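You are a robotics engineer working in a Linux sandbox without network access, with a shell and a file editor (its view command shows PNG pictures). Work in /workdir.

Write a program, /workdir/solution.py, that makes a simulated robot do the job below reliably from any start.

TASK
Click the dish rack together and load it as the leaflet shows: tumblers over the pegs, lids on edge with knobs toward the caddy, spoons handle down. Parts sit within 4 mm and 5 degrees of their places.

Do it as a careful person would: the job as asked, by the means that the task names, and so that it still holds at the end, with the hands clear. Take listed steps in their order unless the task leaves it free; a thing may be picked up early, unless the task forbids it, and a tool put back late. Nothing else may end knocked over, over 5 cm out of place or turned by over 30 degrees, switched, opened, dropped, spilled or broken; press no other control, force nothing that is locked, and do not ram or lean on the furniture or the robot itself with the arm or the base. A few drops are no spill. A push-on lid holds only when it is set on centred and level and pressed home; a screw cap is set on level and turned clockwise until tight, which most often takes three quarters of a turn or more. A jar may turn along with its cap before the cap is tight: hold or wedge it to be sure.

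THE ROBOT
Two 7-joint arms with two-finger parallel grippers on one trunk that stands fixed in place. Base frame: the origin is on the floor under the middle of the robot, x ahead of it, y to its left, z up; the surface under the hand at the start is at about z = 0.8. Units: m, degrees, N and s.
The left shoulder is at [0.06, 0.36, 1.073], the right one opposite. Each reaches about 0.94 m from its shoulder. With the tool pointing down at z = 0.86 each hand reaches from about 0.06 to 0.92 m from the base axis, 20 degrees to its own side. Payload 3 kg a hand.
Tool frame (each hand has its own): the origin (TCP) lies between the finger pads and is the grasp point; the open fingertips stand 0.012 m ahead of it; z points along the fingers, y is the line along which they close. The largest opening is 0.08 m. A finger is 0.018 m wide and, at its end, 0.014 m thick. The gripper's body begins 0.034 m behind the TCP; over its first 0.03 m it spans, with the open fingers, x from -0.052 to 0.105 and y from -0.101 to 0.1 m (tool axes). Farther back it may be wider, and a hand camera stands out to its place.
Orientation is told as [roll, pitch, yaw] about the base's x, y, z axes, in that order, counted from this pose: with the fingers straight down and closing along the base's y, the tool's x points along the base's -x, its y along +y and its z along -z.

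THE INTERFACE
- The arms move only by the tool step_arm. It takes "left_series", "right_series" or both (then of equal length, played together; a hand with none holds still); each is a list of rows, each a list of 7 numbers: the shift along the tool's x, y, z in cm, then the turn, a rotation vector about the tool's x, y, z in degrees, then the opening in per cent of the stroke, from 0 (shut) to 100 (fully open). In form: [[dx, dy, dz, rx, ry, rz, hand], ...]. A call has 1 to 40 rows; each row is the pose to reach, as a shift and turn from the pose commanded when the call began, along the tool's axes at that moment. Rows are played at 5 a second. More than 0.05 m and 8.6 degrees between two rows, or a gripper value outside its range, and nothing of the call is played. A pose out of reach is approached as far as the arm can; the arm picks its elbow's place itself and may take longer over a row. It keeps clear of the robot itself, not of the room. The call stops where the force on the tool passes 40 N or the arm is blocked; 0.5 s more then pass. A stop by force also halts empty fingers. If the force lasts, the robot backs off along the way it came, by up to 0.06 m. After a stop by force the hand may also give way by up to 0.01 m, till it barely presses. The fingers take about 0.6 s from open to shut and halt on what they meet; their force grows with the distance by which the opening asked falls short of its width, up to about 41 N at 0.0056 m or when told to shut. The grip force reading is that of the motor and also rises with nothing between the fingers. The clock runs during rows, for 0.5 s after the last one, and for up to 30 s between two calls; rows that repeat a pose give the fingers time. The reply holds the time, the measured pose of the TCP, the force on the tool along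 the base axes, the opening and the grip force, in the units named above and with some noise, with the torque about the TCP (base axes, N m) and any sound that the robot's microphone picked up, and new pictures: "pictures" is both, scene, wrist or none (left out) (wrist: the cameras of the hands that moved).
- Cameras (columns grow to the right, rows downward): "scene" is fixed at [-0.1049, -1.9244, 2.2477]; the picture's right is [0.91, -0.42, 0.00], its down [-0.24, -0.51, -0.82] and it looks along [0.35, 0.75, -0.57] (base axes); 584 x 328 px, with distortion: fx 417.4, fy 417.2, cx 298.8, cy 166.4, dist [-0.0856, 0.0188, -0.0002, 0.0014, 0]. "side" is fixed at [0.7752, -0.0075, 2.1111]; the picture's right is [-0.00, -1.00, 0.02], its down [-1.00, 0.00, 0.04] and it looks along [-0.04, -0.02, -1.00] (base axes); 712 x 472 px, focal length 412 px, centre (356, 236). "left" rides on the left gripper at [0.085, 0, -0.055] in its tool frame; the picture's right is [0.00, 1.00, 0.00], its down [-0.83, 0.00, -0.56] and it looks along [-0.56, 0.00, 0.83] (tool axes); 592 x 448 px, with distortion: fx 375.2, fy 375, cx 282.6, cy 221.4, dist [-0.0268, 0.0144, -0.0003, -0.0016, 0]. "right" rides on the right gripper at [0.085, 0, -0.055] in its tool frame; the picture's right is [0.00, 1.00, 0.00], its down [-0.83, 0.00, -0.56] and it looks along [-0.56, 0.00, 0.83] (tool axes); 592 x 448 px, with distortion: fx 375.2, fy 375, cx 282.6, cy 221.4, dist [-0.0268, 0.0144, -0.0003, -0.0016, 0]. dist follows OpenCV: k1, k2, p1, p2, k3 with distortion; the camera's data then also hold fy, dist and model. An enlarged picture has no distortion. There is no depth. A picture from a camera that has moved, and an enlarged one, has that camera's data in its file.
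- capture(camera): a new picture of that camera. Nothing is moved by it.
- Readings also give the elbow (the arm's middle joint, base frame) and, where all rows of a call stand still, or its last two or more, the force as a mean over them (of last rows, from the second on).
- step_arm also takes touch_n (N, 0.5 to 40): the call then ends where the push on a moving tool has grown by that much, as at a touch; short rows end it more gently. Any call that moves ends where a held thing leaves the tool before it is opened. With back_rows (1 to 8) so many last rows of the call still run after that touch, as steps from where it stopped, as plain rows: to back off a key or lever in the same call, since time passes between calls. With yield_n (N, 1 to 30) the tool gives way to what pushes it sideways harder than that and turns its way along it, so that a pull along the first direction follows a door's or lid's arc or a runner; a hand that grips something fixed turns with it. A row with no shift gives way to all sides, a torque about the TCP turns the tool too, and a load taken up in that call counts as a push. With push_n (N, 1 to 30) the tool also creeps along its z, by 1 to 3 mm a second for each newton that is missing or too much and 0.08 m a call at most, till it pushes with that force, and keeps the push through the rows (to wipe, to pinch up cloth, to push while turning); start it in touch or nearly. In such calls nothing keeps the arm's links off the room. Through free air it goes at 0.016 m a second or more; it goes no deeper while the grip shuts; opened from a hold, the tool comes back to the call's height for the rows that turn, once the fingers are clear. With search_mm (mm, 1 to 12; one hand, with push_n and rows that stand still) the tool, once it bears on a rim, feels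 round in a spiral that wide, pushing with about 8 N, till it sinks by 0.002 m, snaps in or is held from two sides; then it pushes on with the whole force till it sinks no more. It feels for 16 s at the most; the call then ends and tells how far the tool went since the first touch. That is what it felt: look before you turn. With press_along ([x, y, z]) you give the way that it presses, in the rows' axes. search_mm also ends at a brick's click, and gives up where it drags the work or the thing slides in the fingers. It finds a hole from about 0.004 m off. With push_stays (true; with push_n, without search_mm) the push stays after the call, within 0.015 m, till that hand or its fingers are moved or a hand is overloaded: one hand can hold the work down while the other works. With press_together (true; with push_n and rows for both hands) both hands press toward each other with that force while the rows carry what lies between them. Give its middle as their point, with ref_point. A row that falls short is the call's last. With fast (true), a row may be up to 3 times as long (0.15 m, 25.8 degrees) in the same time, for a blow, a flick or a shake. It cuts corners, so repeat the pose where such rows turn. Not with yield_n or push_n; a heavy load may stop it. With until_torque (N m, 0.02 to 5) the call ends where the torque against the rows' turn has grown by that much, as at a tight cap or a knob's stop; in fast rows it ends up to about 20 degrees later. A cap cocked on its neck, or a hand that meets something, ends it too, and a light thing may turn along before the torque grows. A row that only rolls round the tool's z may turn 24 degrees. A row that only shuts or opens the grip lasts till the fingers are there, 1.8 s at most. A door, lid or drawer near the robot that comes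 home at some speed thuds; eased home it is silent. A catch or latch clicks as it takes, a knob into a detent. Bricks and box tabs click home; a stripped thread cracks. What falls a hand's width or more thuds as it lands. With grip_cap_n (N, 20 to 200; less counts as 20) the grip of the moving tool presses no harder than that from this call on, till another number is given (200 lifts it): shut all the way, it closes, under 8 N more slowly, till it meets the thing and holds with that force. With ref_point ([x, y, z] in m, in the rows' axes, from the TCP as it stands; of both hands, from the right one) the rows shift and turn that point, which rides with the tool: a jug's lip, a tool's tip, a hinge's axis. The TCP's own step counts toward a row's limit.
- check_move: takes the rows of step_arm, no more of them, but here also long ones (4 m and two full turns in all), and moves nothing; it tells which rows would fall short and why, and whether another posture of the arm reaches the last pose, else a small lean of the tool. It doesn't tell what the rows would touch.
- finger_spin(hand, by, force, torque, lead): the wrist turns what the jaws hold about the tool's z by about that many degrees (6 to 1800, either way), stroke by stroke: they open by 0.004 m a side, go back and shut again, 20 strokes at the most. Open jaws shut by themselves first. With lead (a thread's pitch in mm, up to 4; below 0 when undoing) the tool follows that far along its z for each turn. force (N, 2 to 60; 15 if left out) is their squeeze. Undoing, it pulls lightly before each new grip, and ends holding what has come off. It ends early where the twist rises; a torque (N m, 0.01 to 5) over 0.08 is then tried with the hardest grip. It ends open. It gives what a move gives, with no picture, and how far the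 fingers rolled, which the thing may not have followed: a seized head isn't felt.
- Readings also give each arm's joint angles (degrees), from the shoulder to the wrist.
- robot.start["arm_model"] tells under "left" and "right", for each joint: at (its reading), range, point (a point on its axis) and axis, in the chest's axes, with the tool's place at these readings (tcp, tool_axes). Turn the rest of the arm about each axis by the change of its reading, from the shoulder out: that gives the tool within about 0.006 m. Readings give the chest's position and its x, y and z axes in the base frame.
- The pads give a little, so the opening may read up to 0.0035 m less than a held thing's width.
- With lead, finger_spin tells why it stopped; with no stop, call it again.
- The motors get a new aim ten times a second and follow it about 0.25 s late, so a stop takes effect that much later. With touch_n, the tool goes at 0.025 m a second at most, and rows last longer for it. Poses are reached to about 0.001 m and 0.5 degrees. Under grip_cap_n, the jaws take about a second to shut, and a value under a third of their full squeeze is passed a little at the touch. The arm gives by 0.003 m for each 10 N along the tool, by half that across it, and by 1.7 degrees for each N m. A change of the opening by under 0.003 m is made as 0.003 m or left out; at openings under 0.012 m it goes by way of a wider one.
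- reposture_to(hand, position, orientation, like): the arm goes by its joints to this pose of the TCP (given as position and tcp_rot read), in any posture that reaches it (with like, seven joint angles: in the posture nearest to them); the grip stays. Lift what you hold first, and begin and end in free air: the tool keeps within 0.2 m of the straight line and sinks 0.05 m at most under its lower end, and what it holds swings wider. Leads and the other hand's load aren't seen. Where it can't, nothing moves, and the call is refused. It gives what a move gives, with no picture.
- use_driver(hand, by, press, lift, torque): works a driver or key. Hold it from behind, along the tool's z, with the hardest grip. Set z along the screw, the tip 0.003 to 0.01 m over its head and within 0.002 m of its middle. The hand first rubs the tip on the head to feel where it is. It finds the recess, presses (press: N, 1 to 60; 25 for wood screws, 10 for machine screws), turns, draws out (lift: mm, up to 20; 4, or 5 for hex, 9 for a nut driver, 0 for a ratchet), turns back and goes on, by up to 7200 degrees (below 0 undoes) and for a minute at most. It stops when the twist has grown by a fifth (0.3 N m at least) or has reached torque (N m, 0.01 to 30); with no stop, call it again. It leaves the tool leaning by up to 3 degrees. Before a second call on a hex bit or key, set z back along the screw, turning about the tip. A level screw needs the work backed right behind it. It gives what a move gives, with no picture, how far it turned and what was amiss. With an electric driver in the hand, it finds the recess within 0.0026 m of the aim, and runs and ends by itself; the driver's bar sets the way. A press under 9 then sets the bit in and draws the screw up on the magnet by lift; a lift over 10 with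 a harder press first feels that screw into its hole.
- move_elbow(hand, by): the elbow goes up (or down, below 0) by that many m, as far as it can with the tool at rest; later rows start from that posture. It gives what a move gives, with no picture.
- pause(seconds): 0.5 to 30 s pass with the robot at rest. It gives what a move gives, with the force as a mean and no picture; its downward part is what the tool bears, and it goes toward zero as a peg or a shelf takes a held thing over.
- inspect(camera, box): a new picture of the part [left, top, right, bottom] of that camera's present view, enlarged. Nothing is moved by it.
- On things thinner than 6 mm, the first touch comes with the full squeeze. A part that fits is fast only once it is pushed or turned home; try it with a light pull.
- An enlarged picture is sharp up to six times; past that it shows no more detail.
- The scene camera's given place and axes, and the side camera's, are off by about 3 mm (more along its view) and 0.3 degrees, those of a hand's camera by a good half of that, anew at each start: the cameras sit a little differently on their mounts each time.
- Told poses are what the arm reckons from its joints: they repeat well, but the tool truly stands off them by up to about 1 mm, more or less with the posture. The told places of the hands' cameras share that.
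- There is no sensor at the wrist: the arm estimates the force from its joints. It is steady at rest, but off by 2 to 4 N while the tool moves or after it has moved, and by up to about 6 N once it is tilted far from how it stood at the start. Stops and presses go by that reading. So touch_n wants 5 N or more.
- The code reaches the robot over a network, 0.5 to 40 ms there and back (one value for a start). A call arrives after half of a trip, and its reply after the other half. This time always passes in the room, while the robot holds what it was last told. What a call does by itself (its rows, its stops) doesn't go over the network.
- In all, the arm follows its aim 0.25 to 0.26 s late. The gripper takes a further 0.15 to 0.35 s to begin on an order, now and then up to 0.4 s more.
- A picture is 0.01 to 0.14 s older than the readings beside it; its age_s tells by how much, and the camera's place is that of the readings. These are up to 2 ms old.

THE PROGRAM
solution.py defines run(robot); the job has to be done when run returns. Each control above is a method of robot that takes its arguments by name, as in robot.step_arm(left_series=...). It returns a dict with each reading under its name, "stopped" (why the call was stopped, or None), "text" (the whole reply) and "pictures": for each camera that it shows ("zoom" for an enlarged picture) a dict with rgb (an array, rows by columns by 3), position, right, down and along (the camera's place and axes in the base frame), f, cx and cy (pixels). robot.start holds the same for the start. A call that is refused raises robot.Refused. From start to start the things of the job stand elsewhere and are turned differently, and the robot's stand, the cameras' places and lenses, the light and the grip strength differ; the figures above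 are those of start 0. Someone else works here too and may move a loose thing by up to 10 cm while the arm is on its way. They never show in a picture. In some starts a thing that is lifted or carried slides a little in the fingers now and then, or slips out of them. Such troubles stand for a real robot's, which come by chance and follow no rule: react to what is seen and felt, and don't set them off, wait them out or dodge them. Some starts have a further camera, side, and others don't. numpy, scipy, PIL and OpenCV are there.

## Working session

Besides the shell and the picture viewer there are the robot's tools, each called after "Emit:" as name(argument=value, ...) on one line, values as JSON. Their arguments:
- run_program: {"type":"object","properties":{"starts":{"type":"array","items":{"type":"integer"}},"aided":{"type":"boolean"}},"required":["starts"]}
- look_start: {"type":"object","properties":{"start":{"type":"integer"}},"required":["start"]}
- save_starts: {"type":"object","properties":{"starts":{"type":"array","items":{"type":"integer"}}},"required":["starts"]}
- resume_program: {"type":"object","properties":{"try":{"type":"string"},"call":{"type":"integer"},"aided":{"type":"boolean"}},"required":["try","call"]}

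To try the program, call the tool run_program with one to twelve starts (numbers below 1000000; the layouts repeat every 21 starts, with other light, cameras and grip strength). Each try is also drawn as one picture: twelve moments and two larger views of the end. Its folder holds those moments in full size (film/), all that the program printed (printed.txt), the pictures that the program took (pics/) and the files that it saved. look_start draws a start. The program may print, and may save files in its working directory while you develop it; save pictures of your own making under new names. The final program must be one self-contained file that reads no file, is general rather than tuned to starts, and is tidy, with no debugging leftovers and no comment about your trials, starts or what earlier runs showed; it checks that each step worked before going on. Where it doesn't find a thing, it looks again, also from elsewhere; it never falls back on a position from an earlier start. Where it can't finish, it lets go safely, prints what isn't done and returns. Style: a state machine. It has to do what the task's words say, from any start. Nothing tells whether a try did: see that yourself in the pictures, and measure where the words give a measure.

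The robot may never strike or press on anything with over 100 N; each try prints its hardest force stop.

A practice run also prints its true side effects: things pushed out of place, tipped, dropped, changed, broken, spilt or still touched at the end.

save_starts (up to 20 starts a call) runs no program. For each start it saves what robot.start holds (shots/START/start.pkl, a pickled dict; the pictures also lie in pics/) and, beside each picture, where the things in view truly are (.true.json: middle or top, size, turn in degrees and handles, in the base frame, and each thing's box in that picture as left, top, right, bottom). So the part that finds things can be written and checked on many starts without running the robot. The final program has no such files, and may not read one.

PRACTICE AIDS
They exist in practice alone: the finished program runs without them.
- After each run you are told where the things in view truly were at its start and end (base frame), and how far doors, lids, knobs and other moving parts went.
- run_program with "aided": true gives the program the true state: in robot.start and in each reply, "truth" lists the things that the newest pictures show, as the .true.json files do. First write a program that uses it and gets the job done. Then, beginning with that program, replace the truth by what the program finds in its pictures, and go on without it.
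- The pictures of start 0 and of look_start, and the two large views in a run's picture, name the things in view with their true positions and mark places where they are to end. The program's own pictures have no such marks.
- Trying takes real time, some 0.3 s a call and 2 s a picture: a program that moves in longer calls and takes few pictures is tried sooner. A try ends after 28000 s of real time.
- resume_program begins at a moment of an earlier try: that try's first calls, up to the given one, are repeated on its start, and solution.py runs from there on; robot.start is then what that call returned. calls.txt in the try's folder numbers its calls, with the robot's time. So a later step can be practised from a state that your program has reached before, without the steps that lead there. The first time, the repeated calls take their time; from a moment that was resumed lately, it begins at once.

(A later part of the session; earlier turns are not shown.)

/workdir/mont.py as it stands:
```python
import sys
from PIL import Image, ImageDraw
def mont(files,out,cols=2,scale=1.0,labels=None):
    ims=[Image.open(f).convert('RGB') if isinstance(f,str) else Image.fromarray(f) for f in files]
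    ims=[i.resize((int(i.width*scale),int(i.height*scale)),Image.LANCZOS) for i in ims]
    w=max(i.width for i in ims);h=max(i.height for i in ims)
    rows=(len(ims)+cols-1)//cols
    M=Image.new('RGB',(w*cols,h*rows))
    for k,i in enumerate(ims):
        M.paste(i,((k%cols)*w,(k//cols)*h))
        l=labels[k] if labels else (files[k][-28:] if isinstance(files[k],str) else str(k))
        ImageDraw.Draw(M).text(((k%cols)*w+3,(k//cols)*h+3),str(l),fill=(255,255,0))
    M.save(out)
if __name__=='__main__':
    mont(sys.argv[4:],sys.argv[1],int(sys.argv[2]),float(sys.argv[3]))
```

```bash
cd /workdir && head -n 36 runs/012_start3/printed.txt | cut -c1-130; cd runs/012_start3; python3 ../../mont.py ../../v/a.png 2 0.75 o08*.jpg o09*.jpg o10*.jpg o05*.jpg
```

```text
CHOOSE base 0.84 right 5
   FIT hover base d=[ 0.6  0.1 -0.1] [-0.  -0.  -0.2] sup=0.99 n=450
   FIT  base d=[1.3 0.  0. ] [ 0.  -0.  -0.2] sup=0.94 n=681
CHOOSE panel 0.62 right 4
   FIT hover panel d=[-0.5 -0.2  0. ] [0.1 0.9 0.1] sup=0.89 n=1398
   FIT reg base d=[-0.5 -0.5  0.8] [-0.  -0.1  0. ] sup=1.00 n=368
   FIT reg base d=[-2.1 -0.5  0.2] [ 0.   0.  -0.1] sup=0.96 n=382
   FIT inhand own panel d=[-2.5  0.4  1.9] [-0.  -0.2 -0. ] sup=0.79 n=350
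   FIT inhand watch panel d=[-1.9  0.2  0.7] [-0.1 -0.1 -0.2] sup=0.65 n=236
   FIT inhand  panel d=[-2.   0.3  0.7] [-0. -0.  0.] sup=0.74 n=575
contact [ 743.7 -284.9  945.7]
#53 t=69.8 r step p=[0.7442, -0.2849, 0.9676] r=[-0.1, 0.0, -0.5] F=[0.2, 0.4, 0.6] w=0.0101
#54 t=71.5 r step p=[0.7436, -0.2846, 0.9464] r=[-0.2, 0.1, -0.4] F=[-0.4, 0.4, 1.5] w=0.0101 stopped in row 1 (right hand): the f
#55 t=72.4 r step p=[0.7435, -0.2847, 0.9463] r=[-0.2, 0.1, -0.3] F=[-0.5, 1.4, 4.9] w=0.0101
#56 t=73.3 r step p=[0.7435, -0.2848, 0.9463] r=[-0.2, 0.1, -0.3] F=[-1.1, 1.6, 8.3] w=0.0101
#57 t=74.2 r step p=[0.7437, -0.2847, 0.9462] r=[-0.2, 0.1, -0.3] F=[-2.0, 1.2, 11.4] w=0.0101
#58 t=75.2 r step p=[0.7439, -0.2846, 0.9462] r=[-0.2, 0.1, -0.3] F=[-3.4, 1.0, 14.7] w=0.0101
#59 t=76.1 r step p=[0.7441, -0.2845, 0.9462] r=[-0.2, 0.1, -0.3] F=[-4.0, 1.3, 16.5] w=0.0101
#60 t=77.0 r step p=[0.7442, -0.2845, 0.9461] r=[-0.2, 0.2, -0.3] F=[-4.6, 0.9, 19.5] w=0.0101
#61 t=77.9 r step p=[0.7437, -0.2844, 0.9453] r=[-0.2, -0.1, -0.3] F=[-8.4, 0.4, 22.5] w=0.0101 heard: snap
#62 t=78.6 r step p=[0.7437, -0.2844, 0.9453] r=[-0.2, -0.1, -0.3] F=[-1.2, 0.9, 6.1] w=0.0101
   FIT reg base d=[-1.9 -1.1 -0. ] [ 0.   0.  -0.1] sup=0.97 n=350
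   FIT  panel d=[ 0.1  1.8 -0.2] [-0.1 -0.1 -0. ] sup=0.71 n=202
CHOOSE panel 0.87 left 7
   FIT hover panel d=[-0.6  0.2 -0.1] [-0.  -0.5  0.1] sup=0.82 n=1032
   FIT reg base d=[-1.4 -1.  -0.3] [ 0.   0.1 -0. ] sup=0.81 n=416
   FIT reg base d=[-1.  -1.6 -0. ] [ 0. -0. -0.] sup=0.85 n=385
   FIT inhand own panel d=[ 0.2 -1.1 -0.4] [ 0.  -0.8  0.4] sup=0.83 n=436
   FIT inhand watch panel d=[ 0.7 -0.6  0.3] [ 0.  -0.1  0.3] sup=0.96 n=202
   FIT inhand  panel d=[ 0.6 -1.1  0.5] [ 0.  -0.1  0.4] sup=0.87 n=633
contact [745.3  53.4 946.2]
#80 t=101.4 l step p=[0.7455, 0.0532, 0.9678] r=[0.4, 14.9, 180.0] F=[0.9, -0.3, -0.3] w=0.0101
#81 t=103.2 l step p=[0.7455, 0.0528, 0.9474] r=[0.4, 14.9, 179.9] F=[0.3, -0.2, 0.7] w=0.0101 stopped in row 1 (left hand): the f
#82 t=104.1 l step p=[0.7454, 0.0524, 0.9471] r=[0.2, 15.0, 179.9] F=[0.1, -0.2, 3.9] w=0.0101
#83 t=105.1 l step p=[0.7455, 0.0524, 0.947] r=[0.3, 15.0, 179.9] F=[-0.7, -0.8, 6.9] w=0.0101
#84 t=106.0 l step p=[0.7456, 0.0523, 0.947] r=[0.3, 15.0, 179.9] F=[-1.3, -0.6, 10.0] w=0.0101
```

View /workdir/v/a.png

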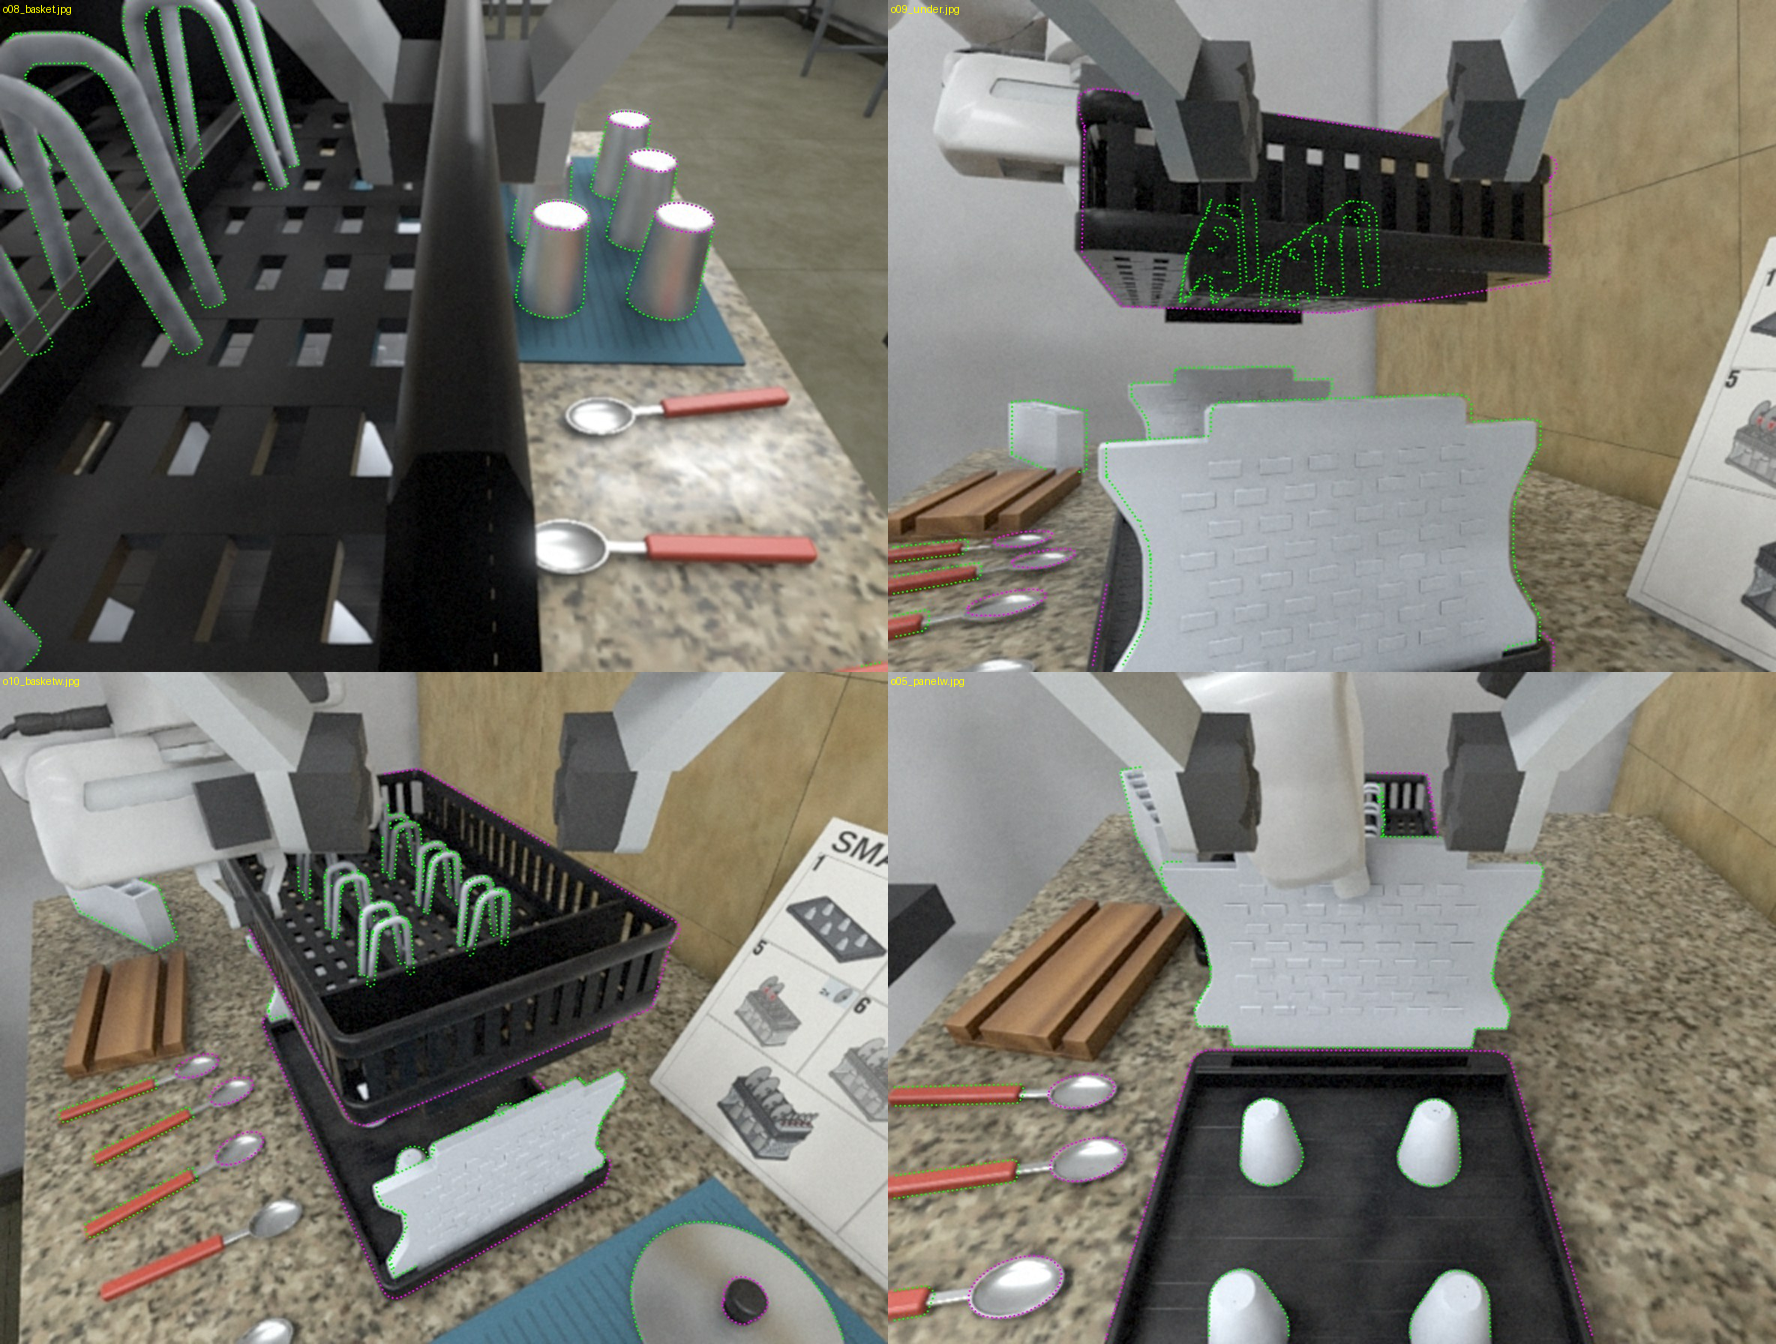

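```bash
cd /workdir && ls && wc -l src/*.py dev/*.py && cat mk.sh && cat src/00_head.py src/10_shapes.py
```

```text
E3.pkl
cal.py
dev
dv.py
fitshape.py
fs2.py
m1.py
m2.py
m3.py
mk.sh
mont.py
pics
runs
shots
solution.py
src
start0
summ.py
v
  107 src/00_head.py
   66 src/10_shapes.py
   86 src/15_parts.py
  255 src/20_vision.py
   27 src/25_marks.py
   98 src/30_kin.py
  245 src/40_arm.py
   35 dev/base_lib.py
   19 dev/e1.py
   35 dev/e2.py
   15 dev/e3.py
   23 dev/e4.py
   34 dev/e5.py
    6 dev/e6.py
   37 dev/e7.py
   34 dev/e8.py
   55 dev/exp.py
   15 dev/fake.py
   56 dev/shape.py
   65 dev/spy.py
    9 dev/t1.py
   19 dev/t2.py
    9 dev/t3.py
   13 dev/t4.py
   22 dev/t5.py
   62 dev/xlib.py
 1447 total
#!/bin/bash
cat src/*.py "$@" > solution.py
"""Click the dish rack together and load it in the order of its leaflet.

A state machine (class Job) runs the steps. Things are found in the pictures of the two hand
cameras by matching outlines of known parts; grips and paths are chosen against a model of the arms
and of what stands on the table. Units: m, degrees, N. Poses are 4 x 4 matrices in the base frame.
"""
import itertools
import math
from dataclasses import dataclass

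import cv2
import numpy as np
from numpy.linalg import inv, norm
from scipy.optimize import least_squares
from scipy.sparse.csgraph import dijkstra
from scipy.spatial import ConvexHull
from scipy.spatial.distance import cdist
from scipy.spatial.transform import Rotation

TABLE = 0.8
LEFT_WALL, BACK_WALL = 0.64, 1.17


class Trouble(Exception):
    """A step can't go on as planned."""


# ---------------------------------------------------------------- geometry

def pose(x=0.0, y=0.0, z=0.0, rx=0.0, ry=0.0, rz=0.0):
    """A shift and turns about the fixed x, y and z axes, in that order."""
    T = np.eye(4)
    T[:3, :3] = Rotation.from_euler("xyz", [rx, ry, rz], degrees=True).as_matrix()
    T[:3, 3] = x, y, z
    return T


def twist(step):
    """The pose of a six-vector: a shift and a rotation vector in radians."""
    T = np.eye(4)
    T[:3, :3] = Rotation.from_rotvec(step[3:6]).as_matrix()
    T[:3, 3] = step[:3]
    return T


def untwist(T):
    return np.r_[T[:3, 3], Rotation.from_matrix(T[:3, :3]).as_rotvec()]


def carry(T, points):
    """Points moved by a pose, or by each of a stack of poses."""
    shift = T[:3, 3] if T.ndim == 2 else T[..., None, :3, 3]
    return np.asarray(points, float) @ T[..., :3, :3].swapaxes(-1, -2) + shift


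def shifted(T, offset):
    out = T.copy()
    out[..., :3, 3] += offset
    return out


def raised(T, height):
    return shifted(T, (0.0, 0.0, height))


def blend(A, B, share):
    return A @ twist(untwist(inv(A) @ B) * share)


def apart(A, B):
    """Distance and angle between two poses."""
    step = untwist(inv(A) @ B)
    return float(norm(step[:3])), math.degrees(norm(step[3:]))


def unit(v):
    v = np.asarray(v, float)
    return v / (norm(v, axis=-1, keepdims=True) + 1e-12)


def angle(a, b):
    return math.degrees(math.acos(np.clip(unit(a) @ unit(b), -1.0, 1.0)))


def wrap(degrees, period=360.0):
    return (degrees + period / 2) % period - period / 2


def heading(T):
    return math.degrees(math.atan2(T[1, 0], T[0, 0]))


def roll_pitch_yaw(T):
    """A tool pose's orientation as the robot counts it."""
    R = T @ pose(ry=180)
    yaw = heading(R)
    R = pose(rz=-yaw) @ R
    return [math.degrees(math.atan2(-R[1, 2], R[1, 1])), math.degrees(math.atan2(-R[2, 0], R[0, 0])), yaw]


def lean(T):
    return angle(T[:3, 2], (0, 0, 1))


def tool(point, azimuth=0.0, tilt=0.0, flipped=False):
    """The TCP at a point, fingers down but swung by tilt toward the azimuth; the camera trails unless flipped."""
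    return pose(*point, ry=-tilt, rz=azimuth) @ pose(ry=180, rz=180 if flipped else 0)


# ---------------------------------------------------------------- shapes: unions of convex pieces

def block(x, y, z, bevel=0.0):
    """Corners of a box from its ranges in mm; a single number stands for the range from minus to plus it."""
    spans = np.array([(-s, s) if np.isscalar(s) else s for s in (x, y, z)], float)
    cuts = [np.eye(3)[k] == 0 for k in range(3)] if bevel else [np.zeros(3)]
    return np.vstack([list(itertools.product(*(spans + np.outer(cut, (bevel, -bevel))))) for cut in cuts]) / 1000


def lathe(profile, x=0.0, y=0.0, sides=32):
    """A convex turned piece from (radius, height) pairs in mm."""
    a = np.arange(sides) * 2 * math.pi / sides
    return np.vstack([np.c_[x + r * np.cos(a), y + r * np.sin(a), np.full(sides, z)] for r, z in profile]) / 1000


def slabs(profile, half):
    """An upright plate from (half width, height) pairs in mm, as a stack of convex slabs."""
    return [np.array([(s * w, t * half, z) for w, z in pair for s in (-1, 1) for t in (-1, 1)]) / 1000
            for pair in zip(profile, profile[1:]) if pair[1][1] > pair[0][1]]


def wire(path, radius):
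    """A round wire along a path in mm, as a chain of rods."""
    path = np.array(path, float)
    a = np.arange(12)[:, None] * math.pi / 6
    along = unit(np.gradient(path, axis=0))
    u = unit(np.cross(along, (0, 1, 0)))
    rings = [p + radius * (np.cos(a) * s + np.sin(a) * np.cross(t, s)) for p, t, s in zip(path, along, u)]
    return [np.vstack(pair) / 1000 for pair in zip(rings, rings[1:])]


class Solid:
    """A body to keep clear of; skin holds points all over its surface."""

    def __init__(self, pieces, grain=0.012):
        self.pieces = pieces
        hulls = [ConvexHull(piece) for piece in pieces]
        planes = [np.unique(hull.equations.round(4), axis=0) for hull in hulls]
        self.starts = np.cumsum([0] + [len(p) for p in planes[:-1]])
        self.planes = np.vstack(planes).T.astype(np.float32)
        self.corners = np.vstack(pieces)
        self.low, self.high = self.corners.min(0), self.corners.max(0)
        self.middle = (self.low + self.high) / 2
        shares = np.array([(a, b, 24 - a - b) for a in range(25) for b in range(25 - a)]) / 24
        skin = np.vstack([(shares @ hull.points[hull.simplices]).reshape(-1, 3) for hull in hulls])
        skin = skin[np.argsort(-norm(skin - self.middle, axis=1))]
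        self.skin = skin[np.unique(np.floor(skin / grain), axis=0, return_index=True)[1]]

    def distance(self, points, within):
        """A lower bound of the points' distances, tight where it is less than within."""
        out = np.maximum(self.low - points, points - self.high).max(-1)
        near = out < within
        sides = points[near].astype(np.float32) @ self.planes[:3] + self.planes[3]
        out[near] = np.maximum.reduceat(sides, self.starts, axis=1).min(1)
        return out

    def hides(self, eye, points):
        """Which points lie behind the body, seen from the eye."""
        here = eye.astype(np.float32) @ self.planes[:3] + self.planes[3]
        rise = points.astype(np.float32) @ self.planes[:3] + self.planes[3] - here + 1e-9
        crossing = -here / rise
        enter = np.maximum.reduceat(np.where(rise < 0, crossing, 0), self.starts, axis=1)
        leave = np.minimum.reduceat(np.where(rise > 0, crossing, 1), self.starts, axis=1)
        return (np.maximum(enter, 0) < np.minimum(leave, 0.995)).any(1)
```

```bash
cd /workdir && cat src/15_parts.py src/25_marks.py
```

```text
# ---------------------------------------------------------------- the parts

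@dataclass
class Grip:
    """A tool pose in the thing's frame, the width it closes on, the opening to come with, and a handicap."""
    T: np.ndarray
    width: float
    opening: float
    cost: float = 0.0


@dataclass(eq=False)
class Kind:
    """A type of thing. Turned about its z by any of twins it is the same; lift frees it from where it sits."""
    name: str
    solid: Solid
    grips: list = ()
    twins: tuple = (0, 180)
    lift: float = 0.1


def pinches(point, azimuth, tilts, width, opening, cost=0.0, rise=0.0):
    """Grips at a point in mm that close across the azimuth and lean along it, with the camera on either side."""
    return [Grip(raised(tool(np.array(point) / 1000, azimuth, tilt, flipped), rise * abs(math.sin(math.radians(tilt)))),
                 width / 1000, opening / 1000, cost + (tilt / 50) ** 2) for tilt in tilts for flipped in (False, True)]


def tray(x, y, floor, top, side, end):
    return [block(x, y, floor)] + [block(sorted((s * x, s * (x - side))), y, (floor[1], top)) for s in (-1, 1)] \
        + [block(x, sorted((s * y, s * (y - end))), (floor[1], top)) for s in (-1, 1)]


def lid_shape(radius, sides):
    return [lathe([(radius - 6, 0), (radius, 3.3), (radius, 4.3), (0.7 * radius, 9), (0.4 * radius, 12.5), (10, 14)],
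                  sides=sides),
            lathe([(10.8, 13.5), (8, 19), (8, 24)], sides=sides),
            lathe([(11.4, 24), (13.4, 26), (13.4, 35.7), (12, 38)], sides=sides)]


ROUND = tuple(range(0, 360, 15))
PEGS = [(x, y) for x in (48, -48) for y in (100, 0, -100)]
PEG = [(19.2, 14), (12.3, 53.6), (8.3, 58.8)]
LID_SLOTS = (146, 76, 6, -64)
PANEL_EDGE = [(80, -18), (80, 0), (100, 0), (100, 12), (96, 18), (88, 31), (85, 39), (84, 46), (84, 64), (85, 71),
              (88, 79), (96, 92), (100, 98), (100, 110), (60, 110), (60, 121), (57, 124)]
CUP = [(28.8, 0), (22, 78), (20, 80)]
CELLS = (80, 40, 0, -40, -80)

BASE = Kind("base", Solid(tray(110, 180, (0, 14), 30, 5, 21) + [lathe(PEG, x, y, 8) for x, y in PEGS], 0.025),
            pinches((107.5, 0, 28), 90, (-30, -15, 0, 15, 30), 5, 24, rise=0.009), lift=0.06)
PANEL = Kind("panel", Solid([block(80, 5, (-18, 0)), block(100, 5, (0, 110)), block(60, 5, (110, 124))], 0.02),
             pinches((0, 0, 114), 0, (-30, -15, 0, 15, 30), 10, 34), lift=0.05)
HOLDER = Kind("panel holder", Solid([block(90, 55, (0, 21))]))
BASKET = Kind("basket", Solid(tray(110, 180, (0, 19), 75, 7, 6) + [block(105, (-135, -131), (19, 66))]
                              + [block(sorted((s * 22, s * 56)), (y - 16, y + 11), (19, 70))
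                                 for s in (-1, 1) for y in LID_SLOTS], 0.025),
              [grip for side in (-1, 1) for grip in pinches((side * 107, 0, 60), 90, (-30, -15, 0, 15, 30), 5, 30)],
              twins=(0,), lift=0.06)
TUMBLER = Kind("tumbler", Solid([lathe(CUP, sides=16)]), pinches((0, 0, 67), 0, (0, 12, 24, 36), 46, 74),
               ROUND, lift=0.10)
LARGE_LID, SMALL_LID = (Kind(name, Solid(lid_shape(radius, 16)),
                             [Grip(tool((0, 0, 0.032), 0, tilt), 0.027, 0.046, (tilt / 60) ** 2)
                              for tilt in (25, 30, 35, 40, 45)], ROUND, lift=0.08)
                        for name, radius in (("large lid", 75), ("small lid", 60)))
CADDY = Kind("caddy", Solid([block(102.5, sorted((s * 13, s * 18.5)), (0, 85)) for s in (-1, 1)]
                            + [block((max(x - 7, -102.5), min(x + 7, 102.5)), 13, (0, 85))
                               for x in range(-100, 101, 40)], 0.015),
             pinches((20, 0, 82), 90, (-10, 0, 10), 14, 22, cost=0.3)
             + pinches((0, 0, 74), 0, (-45, -30, -15, 0, 15, 30, 45), 37, 62), lift=0.09)
SPOON = Kind("spoon", Solid([block(6.5, 5, (0, 92)), block(3, 2, (92, 113)), block(15.5, 4, (113, 158), 3)], 0.01),
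             [Grip(pose(0, 0.009, 0.085, rx=90) @ pose(rz=turn), 0.013, 0.025) for turn in (-90, 90)], (0,), lift=0.10)
MAT = Kind("mat", Solid([block(260, 190, (0, 4))]))
LEAFLET = Kind("leaflet", Solid([np.array([(x, y, z) for x, z in ((0, 0), (0.12, 0.3), (0.2, 0))
                                           for y in (-0.22, 0.22)])]))


@dataclass(eq=False)
class Thing:
    kind: Kind
    T: np.ndarray

    def hides(self, eye, points):
        T = inv(self.T)
        return self.kind.solid.hides(carry(T, eye), carry(T, points))


# ---------------------------------------------------------------- what the parts look like

def rounded(x, y, radius, profile):
    """A box with rounded corners from (inset, height) pairs in mm."""
    return np.vstack([lathe([(radius - inset, z) for inset, z in profile], sx * (x - radius), sy * (y - radius), 16)
                      for sx in (-1, 1) for sy in (-1, 1)])


HOOP = [(24, 19), (27.5, 60.5), (29.5, 64.4), (33.3, 67.1), (43.5, 67.1), (47.4, 64.2), (48.9, 60.6), (54.1, 19)]
HOOPS = [rod for y in LID_SLOTS for side in (-1, 1) for foot, flare in ((8.2, 0), (-6, -7.5))
         for rod in wire([(side * x, y + foot + flare * (z - 19) / 48, z) for x, z in HOOP], 2.4)]
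BOWL = carry(pose(0, 0.002, 0.1355, rx=90), lathe([(22.5, -0.5), (22.5, 1), (12, 5)]) * (15.5 / 22.5, 1, 1))

MARKS = {
    BASE: [([lathe(PEG, x, y, 16) for x, y in PEGS], pale),
           ([rounded(110, 180, 12, [(2, 7.5), (0, 9.5), (0, 28.3), (2, 30.3)])], dark)],
    PANEL: [(slabs(PANEL_EDGE, 4.5), pale)],
    BASKET: [(HOOPS, pale), ([rounded(110, 180, 10, [(2, 67), (0, 69), (0, 73), (2, 75)]),
                              rounded(108, 178, 10, [(0, 14), (0, 70)])], dark)],
    TUMBLER: [([lathe(CUP)], colour), ([lathe([(22.1, 77.7), (19.5, 80)])], colour)],
    CADDY: [([block(102.5, 18.5, (0, 85))], pale)],
    SPOON: [([block(6.4, 4.7, (0, 92), 1.9)], red), ([BOWL], colour)],
    **{kind: [(lid_shape(radius, 48), colour), (lid_shape(radius, 32)[1:], dark)]
       for kind, radius in ((LARGE_LID, 75), (SMALL_LID, 60))},
}
```

```bash
cd /workdir && cat src/20_vision.py
```

```text
# ---------------------------------------------------------------- pictures

GLOBE = unit([p for p in itertools.product(range(-2, 3), repeat=3) if any(p)])


class View:
    """A picture of a hand camera, with the balls of the robot that may stand in it."""

    def __init__(self, picture, arm, balls):
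        self.rgb = np.ascontiguousarray(picture["rgb"])
        self.height, self.width = self.rgb.shape[:2]
        self.focal = np.array([picture["f"], picture.get("fy", picture["f"])], float)
        self.centre = np.array([picture["cx"], picture["cy"]], float) - 0.5
        self.dist = np.array(picture.get("dist", np.zeros(5)), float)
        self.told = np.eye(4)
        axes = np.column_stack([picture[k] for k in ("right", "down", "along")])
        self.told[:3, :3] = Rotation.from_matrix(axes).as_matrix()
        self.told[:3, 3] = picture["position"]
        self.arm = arm
        self.layers = {}
        self.robot_depth = np.full((self.height, self.width), np.inf, np.float32)
        centres, radii = self.local(balls[0]), balls[1] + 0.003
        for k in np.argsort(-centres[:, 2]):
            if centres[k, 2] > 0:
                self.fill(self.robot_depth, centres[k] + radii[k] * GLOBE, centres[k, 2])

    @property
    def T(self):
        return self.told @ self.arm.mount

    def local(self, points):
        return carry(inv(self.T), points)

    def pixels(self, local):
        depth = np.maximum(local[..., 2], 0.005)
        x, y = local[..., 0] / depth, local[..., 1] / depth
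        k1, k2, p1, p2, k3 = self.dist
        r = np.minimum(x * x + y * y, 1.5)
        near = r < 1.5
        bent = np.stack([x * k + near * (2 * p1 * x * y + p2 * (r + 2 * x * x)),
                         y * k + near * (p1 * (r + 2 * y * y) + 2 * p2 * x * y)], -1)
        return bent * self.focal + self.centre

    def project(self, points):
        return self.pixels(self.local(points))

    def fill(self, image, local, value):
        corners = cv2.convexHull(np.round(np.clip(self.pixels(local), -2e4, 2e4) * 8).astype(np.int32))
        cv2.fillConvexPoly(image, corners, float(value), shift=3)

    def lookup(self, image, uv):
        u, v = np.moveaxis(np.round(np.clip(uv, 0, (self.width - 1, self.height - 1))).astype(int), -1, 0)
        return image[v, u]

    def sees(self, points, things=()):
        """Which points are in the picture and hidden neither by the robot nor by these things."""
        local = self.local(points)
        uv = self.pixels(local)
        seen = (local[..., 2] > 0.02) & (uv > 3).all(-1) & (uv < (self.width - 4, self.height - 4)).all(-1)
        seen &= self.lookup(self.robot_depth, uv) > local[..., 2]
        for thing in things:
            seen[seen] = ~thing.hides(self.T[:3, 3], points[seen])
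        return seen

    def layer(self, paint):
        if paint not in self.layers:
            self.layers[paint] = paint(cv2.GaussianBlur(self.rgb.astype(np.float32), (0, 0), 0.7))
        return self.layers[paint]


def sample(image, uv):
    uv = uv.astype(np.float32)
    return cv2.remap(image, uv[..., 0], uv[..., 1], cv2.INTER_LINEAR, borderMode=cv2.BORDER_REPLICATE)


def pale(rgb):
    return rgb[..., 2] / 255


def dark(rgb):
    return -rgb.mean(-1) / 255


def red(rgb):
    return (rgb[..., 0] - rgb[..., 1]) / 255


def colour(rgb):
    return rgb / 255


def outline(view, pieces, T, others, spacing=3.0):
    """Visible points on the outer contour of the pieces: their place on the thing and their normal in the picture."""
    points, normals = [np.zeros((0, 3))], [np.zeros((0, 2))]
    covered = np.zeros((view.height, view.width), np.uint8)
    eye = inv(view.T) @ T
    for piece in pieces:
        local = carry(eye, piece)
        uv = view.pixels(local)
        if local[:, 2].min() < 0.01 or (uv.max(0) < 0).any() or (uv.min(0) > (view.width, view.height)).any():
            continue
        view.fill(covered, local, 1)
        a = cv2.convexHull(uv.astype(np.float32), returnPoints=False).ravel()
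        b = np.roll(a, -1)
        edges = uv[b] - uv[a]
        lengths = norm(edges, axis=1) + 1e-9
        ends = np.cumsum(lengths)
        marks = np.arange(spacing / 2, min(ends[-1], 2e4), spacing)
        k = np.searchsorted(ends, marks)
        share = (1 - (ends[k] - marks) / lengths[k])[:, None]
        za, zb = local[a[k], 2:], local[b[k], 2:]
        share = share * za / (share * za + (1 - share) * zb)
        points.append(piece[a[k]] * (1 - share) + piece[b[k]] * share)
        normal = np.c_[edges[k, 1], -edges[k, 0]] / lengths[k, None]
        normals.append(normal * np.sign(((uv[a[k]] - uv.mean(0)) * normal).sum(1))[:, None])
    points, normals = np.vstack(points), np.vstack(normals)
    outer = view.lookup(covered, view.pixels(carry(eye, points)) + 2.0 * normals) == 0
    outer[outer] = view.sees(carry(T, points[outer]), others)
    return points[outer], normals[outer]


def edge_offsets(view, paint, uv, normals, reach):
    """How far along each normal the picture's edge lies, and how strong it is."""
    steps = np.arange(-reach - 1.5, reach + 1.6, 0.5)
    tangents = normals[:, ::-1] * (1, -1)
    line = uv[:, None] + steps[None, :, None] * normals[:, None]
    profile = sum(sample(view.layer(paint), line + side * tangents[:, None]) for side in (-1.3, 0, 1.3)) / 3
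    fall = profile[:, :-4] - profile[:, 4:]
    fall = norm(fall, axis=-1) / 1.4 if fall.ndim == 3 else fall
    steps = steps[2:-2]
    peak = (fall[:, 1:-1] >= fall[:, :-2]) & (fall[:, 1:-1] > fall[:, 2:])
    k = 1 + np.argmax(peak * fall[:, 1:-1] * np.exp(-0.5 * (steps[1:-1] / reach) ** 2), axis=1)
    rows = np.arange(len(k))
    before, here, after = fall[rows, k - 1], fall[rows, k], fall[rows, k + 1]
    offset = steps[k] + np.clip(0.25 * (after - before) / np.maximum(2 * here - before - after, 1e-6), -0.5, 0.5)
    return offset, np.maximum(here, 0) * peak[rows, k - 1]


@dataclass
class Match:
    """A fitted pose, the share of its contour that the pictures bear out, and the contour points in view."""
    T: np.ndarray
    support: float
    points: int


def fit(views, marks, start, slack, others=(), frame=None):
    """Move a thing from its start pose till its marks lie on the edges in the pictures.

    slack tells how far (m) and by how much (degrees) it may be off, along and about the axes of the frame.
    """
    frame = start if frame is None else frame
    sigma = np.r_[slack[:3], np.radians(slack[3:])] + 1e-7
    offset, share, count = np.zeros(6), 0.0, 0

    def placed(step):
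        return frame @ twist(step) @ inv(frame) @ start

    for reach_m in (0.006, 0.003, 0.0015, 0.0):
        T, rows, misses, weights, swelling = placed(offset), [], [], [], []
        probes = [placed(offset + step) for step in 1e-5 * np.eye(6)]
        for view, (pieces, paint) in itertools.product(views, marks):
            points, normals = outline(view, pieces, T, others)
            if len(points) < 6:
                continue
            local = view.local(carry(T, points))
            uv = view.pixels(local)
            zoom = view.focal[0] / np.median(local[:, 2])
            reach = float(np.clip(reach_m * zoom, 2.5, 14))
            swelling.append(0.2 + 0.0002 * zoom)
            miss, strength = edge_offsets(view, paint, uv, normals, reach)
            rows.append(np.stack([((view.project(carry(P, points)) - uv) * normals).sum(1) for P in probes], 1) * 1e5)
            misses.append(miss)
            weights.append(np.c_[np.clip(strength / 0.04 - 0.3, 0, 1), np.full(len(miss), reach / 3.5)])
        if not rows:
            return Match(start, 0.0, 0)
        J, miss, (weight, scale) = np.vstack(rows), np.concatenate(misses), np.vstack(weights).T
        J = np.c_[J, np.repeat(np.eye(len(rows)), [len(row) for row in rows], 0)]
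        stiffness = np.r_[sigma, swelling] ** -2
        pull = stiffness * np.r_[offset, np.zeros(len(rows))]
        step = np.zeros(J.shape[1])
        for _ in range(8):
            w = 0.1 * weight / (scale ** 2 + (miss - J @ step) ** 2)
            step = np.linalg.solve(J.T * w @ J + np.diag(stiffness), J.T * w @ miss - pull)
        offset = offset + step[:6]
        share, count = float(np.mean(weight * (np.abs(miss - J @ step) < 1.0))), len(miss)
    return Match(placed(offset), share, count)


# ---------------------------------------------------------------- the table seen from above

class Plan:
    """A grid over the table, in which pictures are redrawn as if seen from straight above."""

    def __init__(self, grain, low=(0.36, -0.92), high=(1.2, 0.66)):
        self.grain, self.low = grain, np.array(low)
        self.xy = np.stack(np.meshgrid(*(np.arange(a, b, grain) for a, b in zip(low, high)), indexing="ij"), -1)

    def redraw(self, view, image, height):
        points = np.dstack([self.xy, np.full(self.xy.shape[:2], TABLE + height)])
        steep = view.T[2, 3] - TABLE > 0.6 * norm(points - view.T[:3, 3], axis=-1)
        return sample(image, view.project(points)), view.sees(points) & steep


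def grain_matches(plan, first, second):
    """Places where a patch of the table's grain lies in two redrawn pictures."""
    (a, seen_a), (b, seen_b) = first, second
    both = cv2.erode((seen_a & seen_b).astype(np.uint8), np.ones((37, 37)), borderValue=0)
    pairs = []
    for i, j in np.argwhere(both[::28, ::28]) * 28:
        score = cv2.matchTemplate(b[i - 18:i + 19, j - 18:j + 19], a[i - 11:i + 12, j - 11:j + 12],
                                  cv2.TM_CCOEFF_NORMED)
        u, v = np.unravel_index(score.argmax(), score.shape)
        if score[u, v] > 0.75 and 0 < u < 14 and 0 < v < 14:
            peak = score[u - 1:u + 2, v - 1:v + 2]
            slope = np.array([peak[2, 1] - peak[0, 1], peak[1, 2] - peak[1, 0]]) / 2
            skew = (peak[0, 2] + peak[2, 0] - peak[0, 0] - peak[2, 2]) / 4
            bend = np.array([[2 * peak[1, 1] - peak[0, 1] - peak[2, 1], skew],
                             [skew, 2 * peak[1, 1] - peak[1, 0] - peak[1, 2]]])
            if np.linalg.eigvalsh(bend)[0] > 0.04:
                pairs.append((plan.xy[i, j], plan.xy[i, j] + plan.grain * (np.linalg.solve(bend, slope) + (u - 7, v - 7))))
    return np.array(pairs).reshape(-1, 2, 2)


def calibrate(views, arms):
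    """Correct the cameras' mounts so that all pictures agree on where the table's grain lies."""
    plan = Plan(0.0012)
    drawn = [plan.redraw(view, view.layer(dark), 0.0) for view in views]
    unknowns = 6 * (len(arms) + len(views))
    rows, misses = [np.zeros((0, unknowns))], [np.zeros(0)]
    for a, b in itertools.combinations(range(len(views)), 2):
        pairs = grain_matches(plan, drawn[a], drawn[b])
        J = np.zeros((len(pairs), 2, unknowns))
        for k, spots, sign in ((a, pairs[:, 0], 1), (b, pairs[:, 1], -1)):
            rays = views[k].local(np.c_[spots, np.full(len(spots), TABLE)])
            for n, step in enumerate(1e-5 * np.eye(6)):
                T = views[k].T @ twist(step)
                along = rays @ T[:3, :3].T
                moved = T[:2, 3] + along[:, :2] * (TABLE - T[2, 3]) / along[:, 2:]
                for first in (arms.index(views[k].arm), len(arms) + k):
                    J[:, :, 6 * first + n] += sign * (moved - spots) * 1e5
        rows.append(J.reshape(-1, unknowns))
        misses.append((pairs[:, 1] - pairs[:, 0]).ravel())
    J, miss = np.vstack(rows), np.concatenate(misses)
    sigma = np.r_[np.tile(np.repeat([0.0018, 0.003], 3), len(arms)), np.tile(np.repeat([0.0003, 0.0004], 3), len(views))]
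    fix = np.zeros(unknowns)
    for scale in np.geomspace(0.003, 0.0003, 10):
        w = 0.3 * scale ** 2 / (scale ** 2 + (miss - J @ fix) ** 2) ** 2
        fix = np.linalg.solve(J.T * w @ J + np.diag(sigma ** -2), J.T * w @ miss)
    for k, arm in enumerate(arms):
        arm.mount = arm.mount @ twist(fix[6 * k:6 * k + 6])
    return fix.reshape(-1, 6), miss, miss - J @ fix
```

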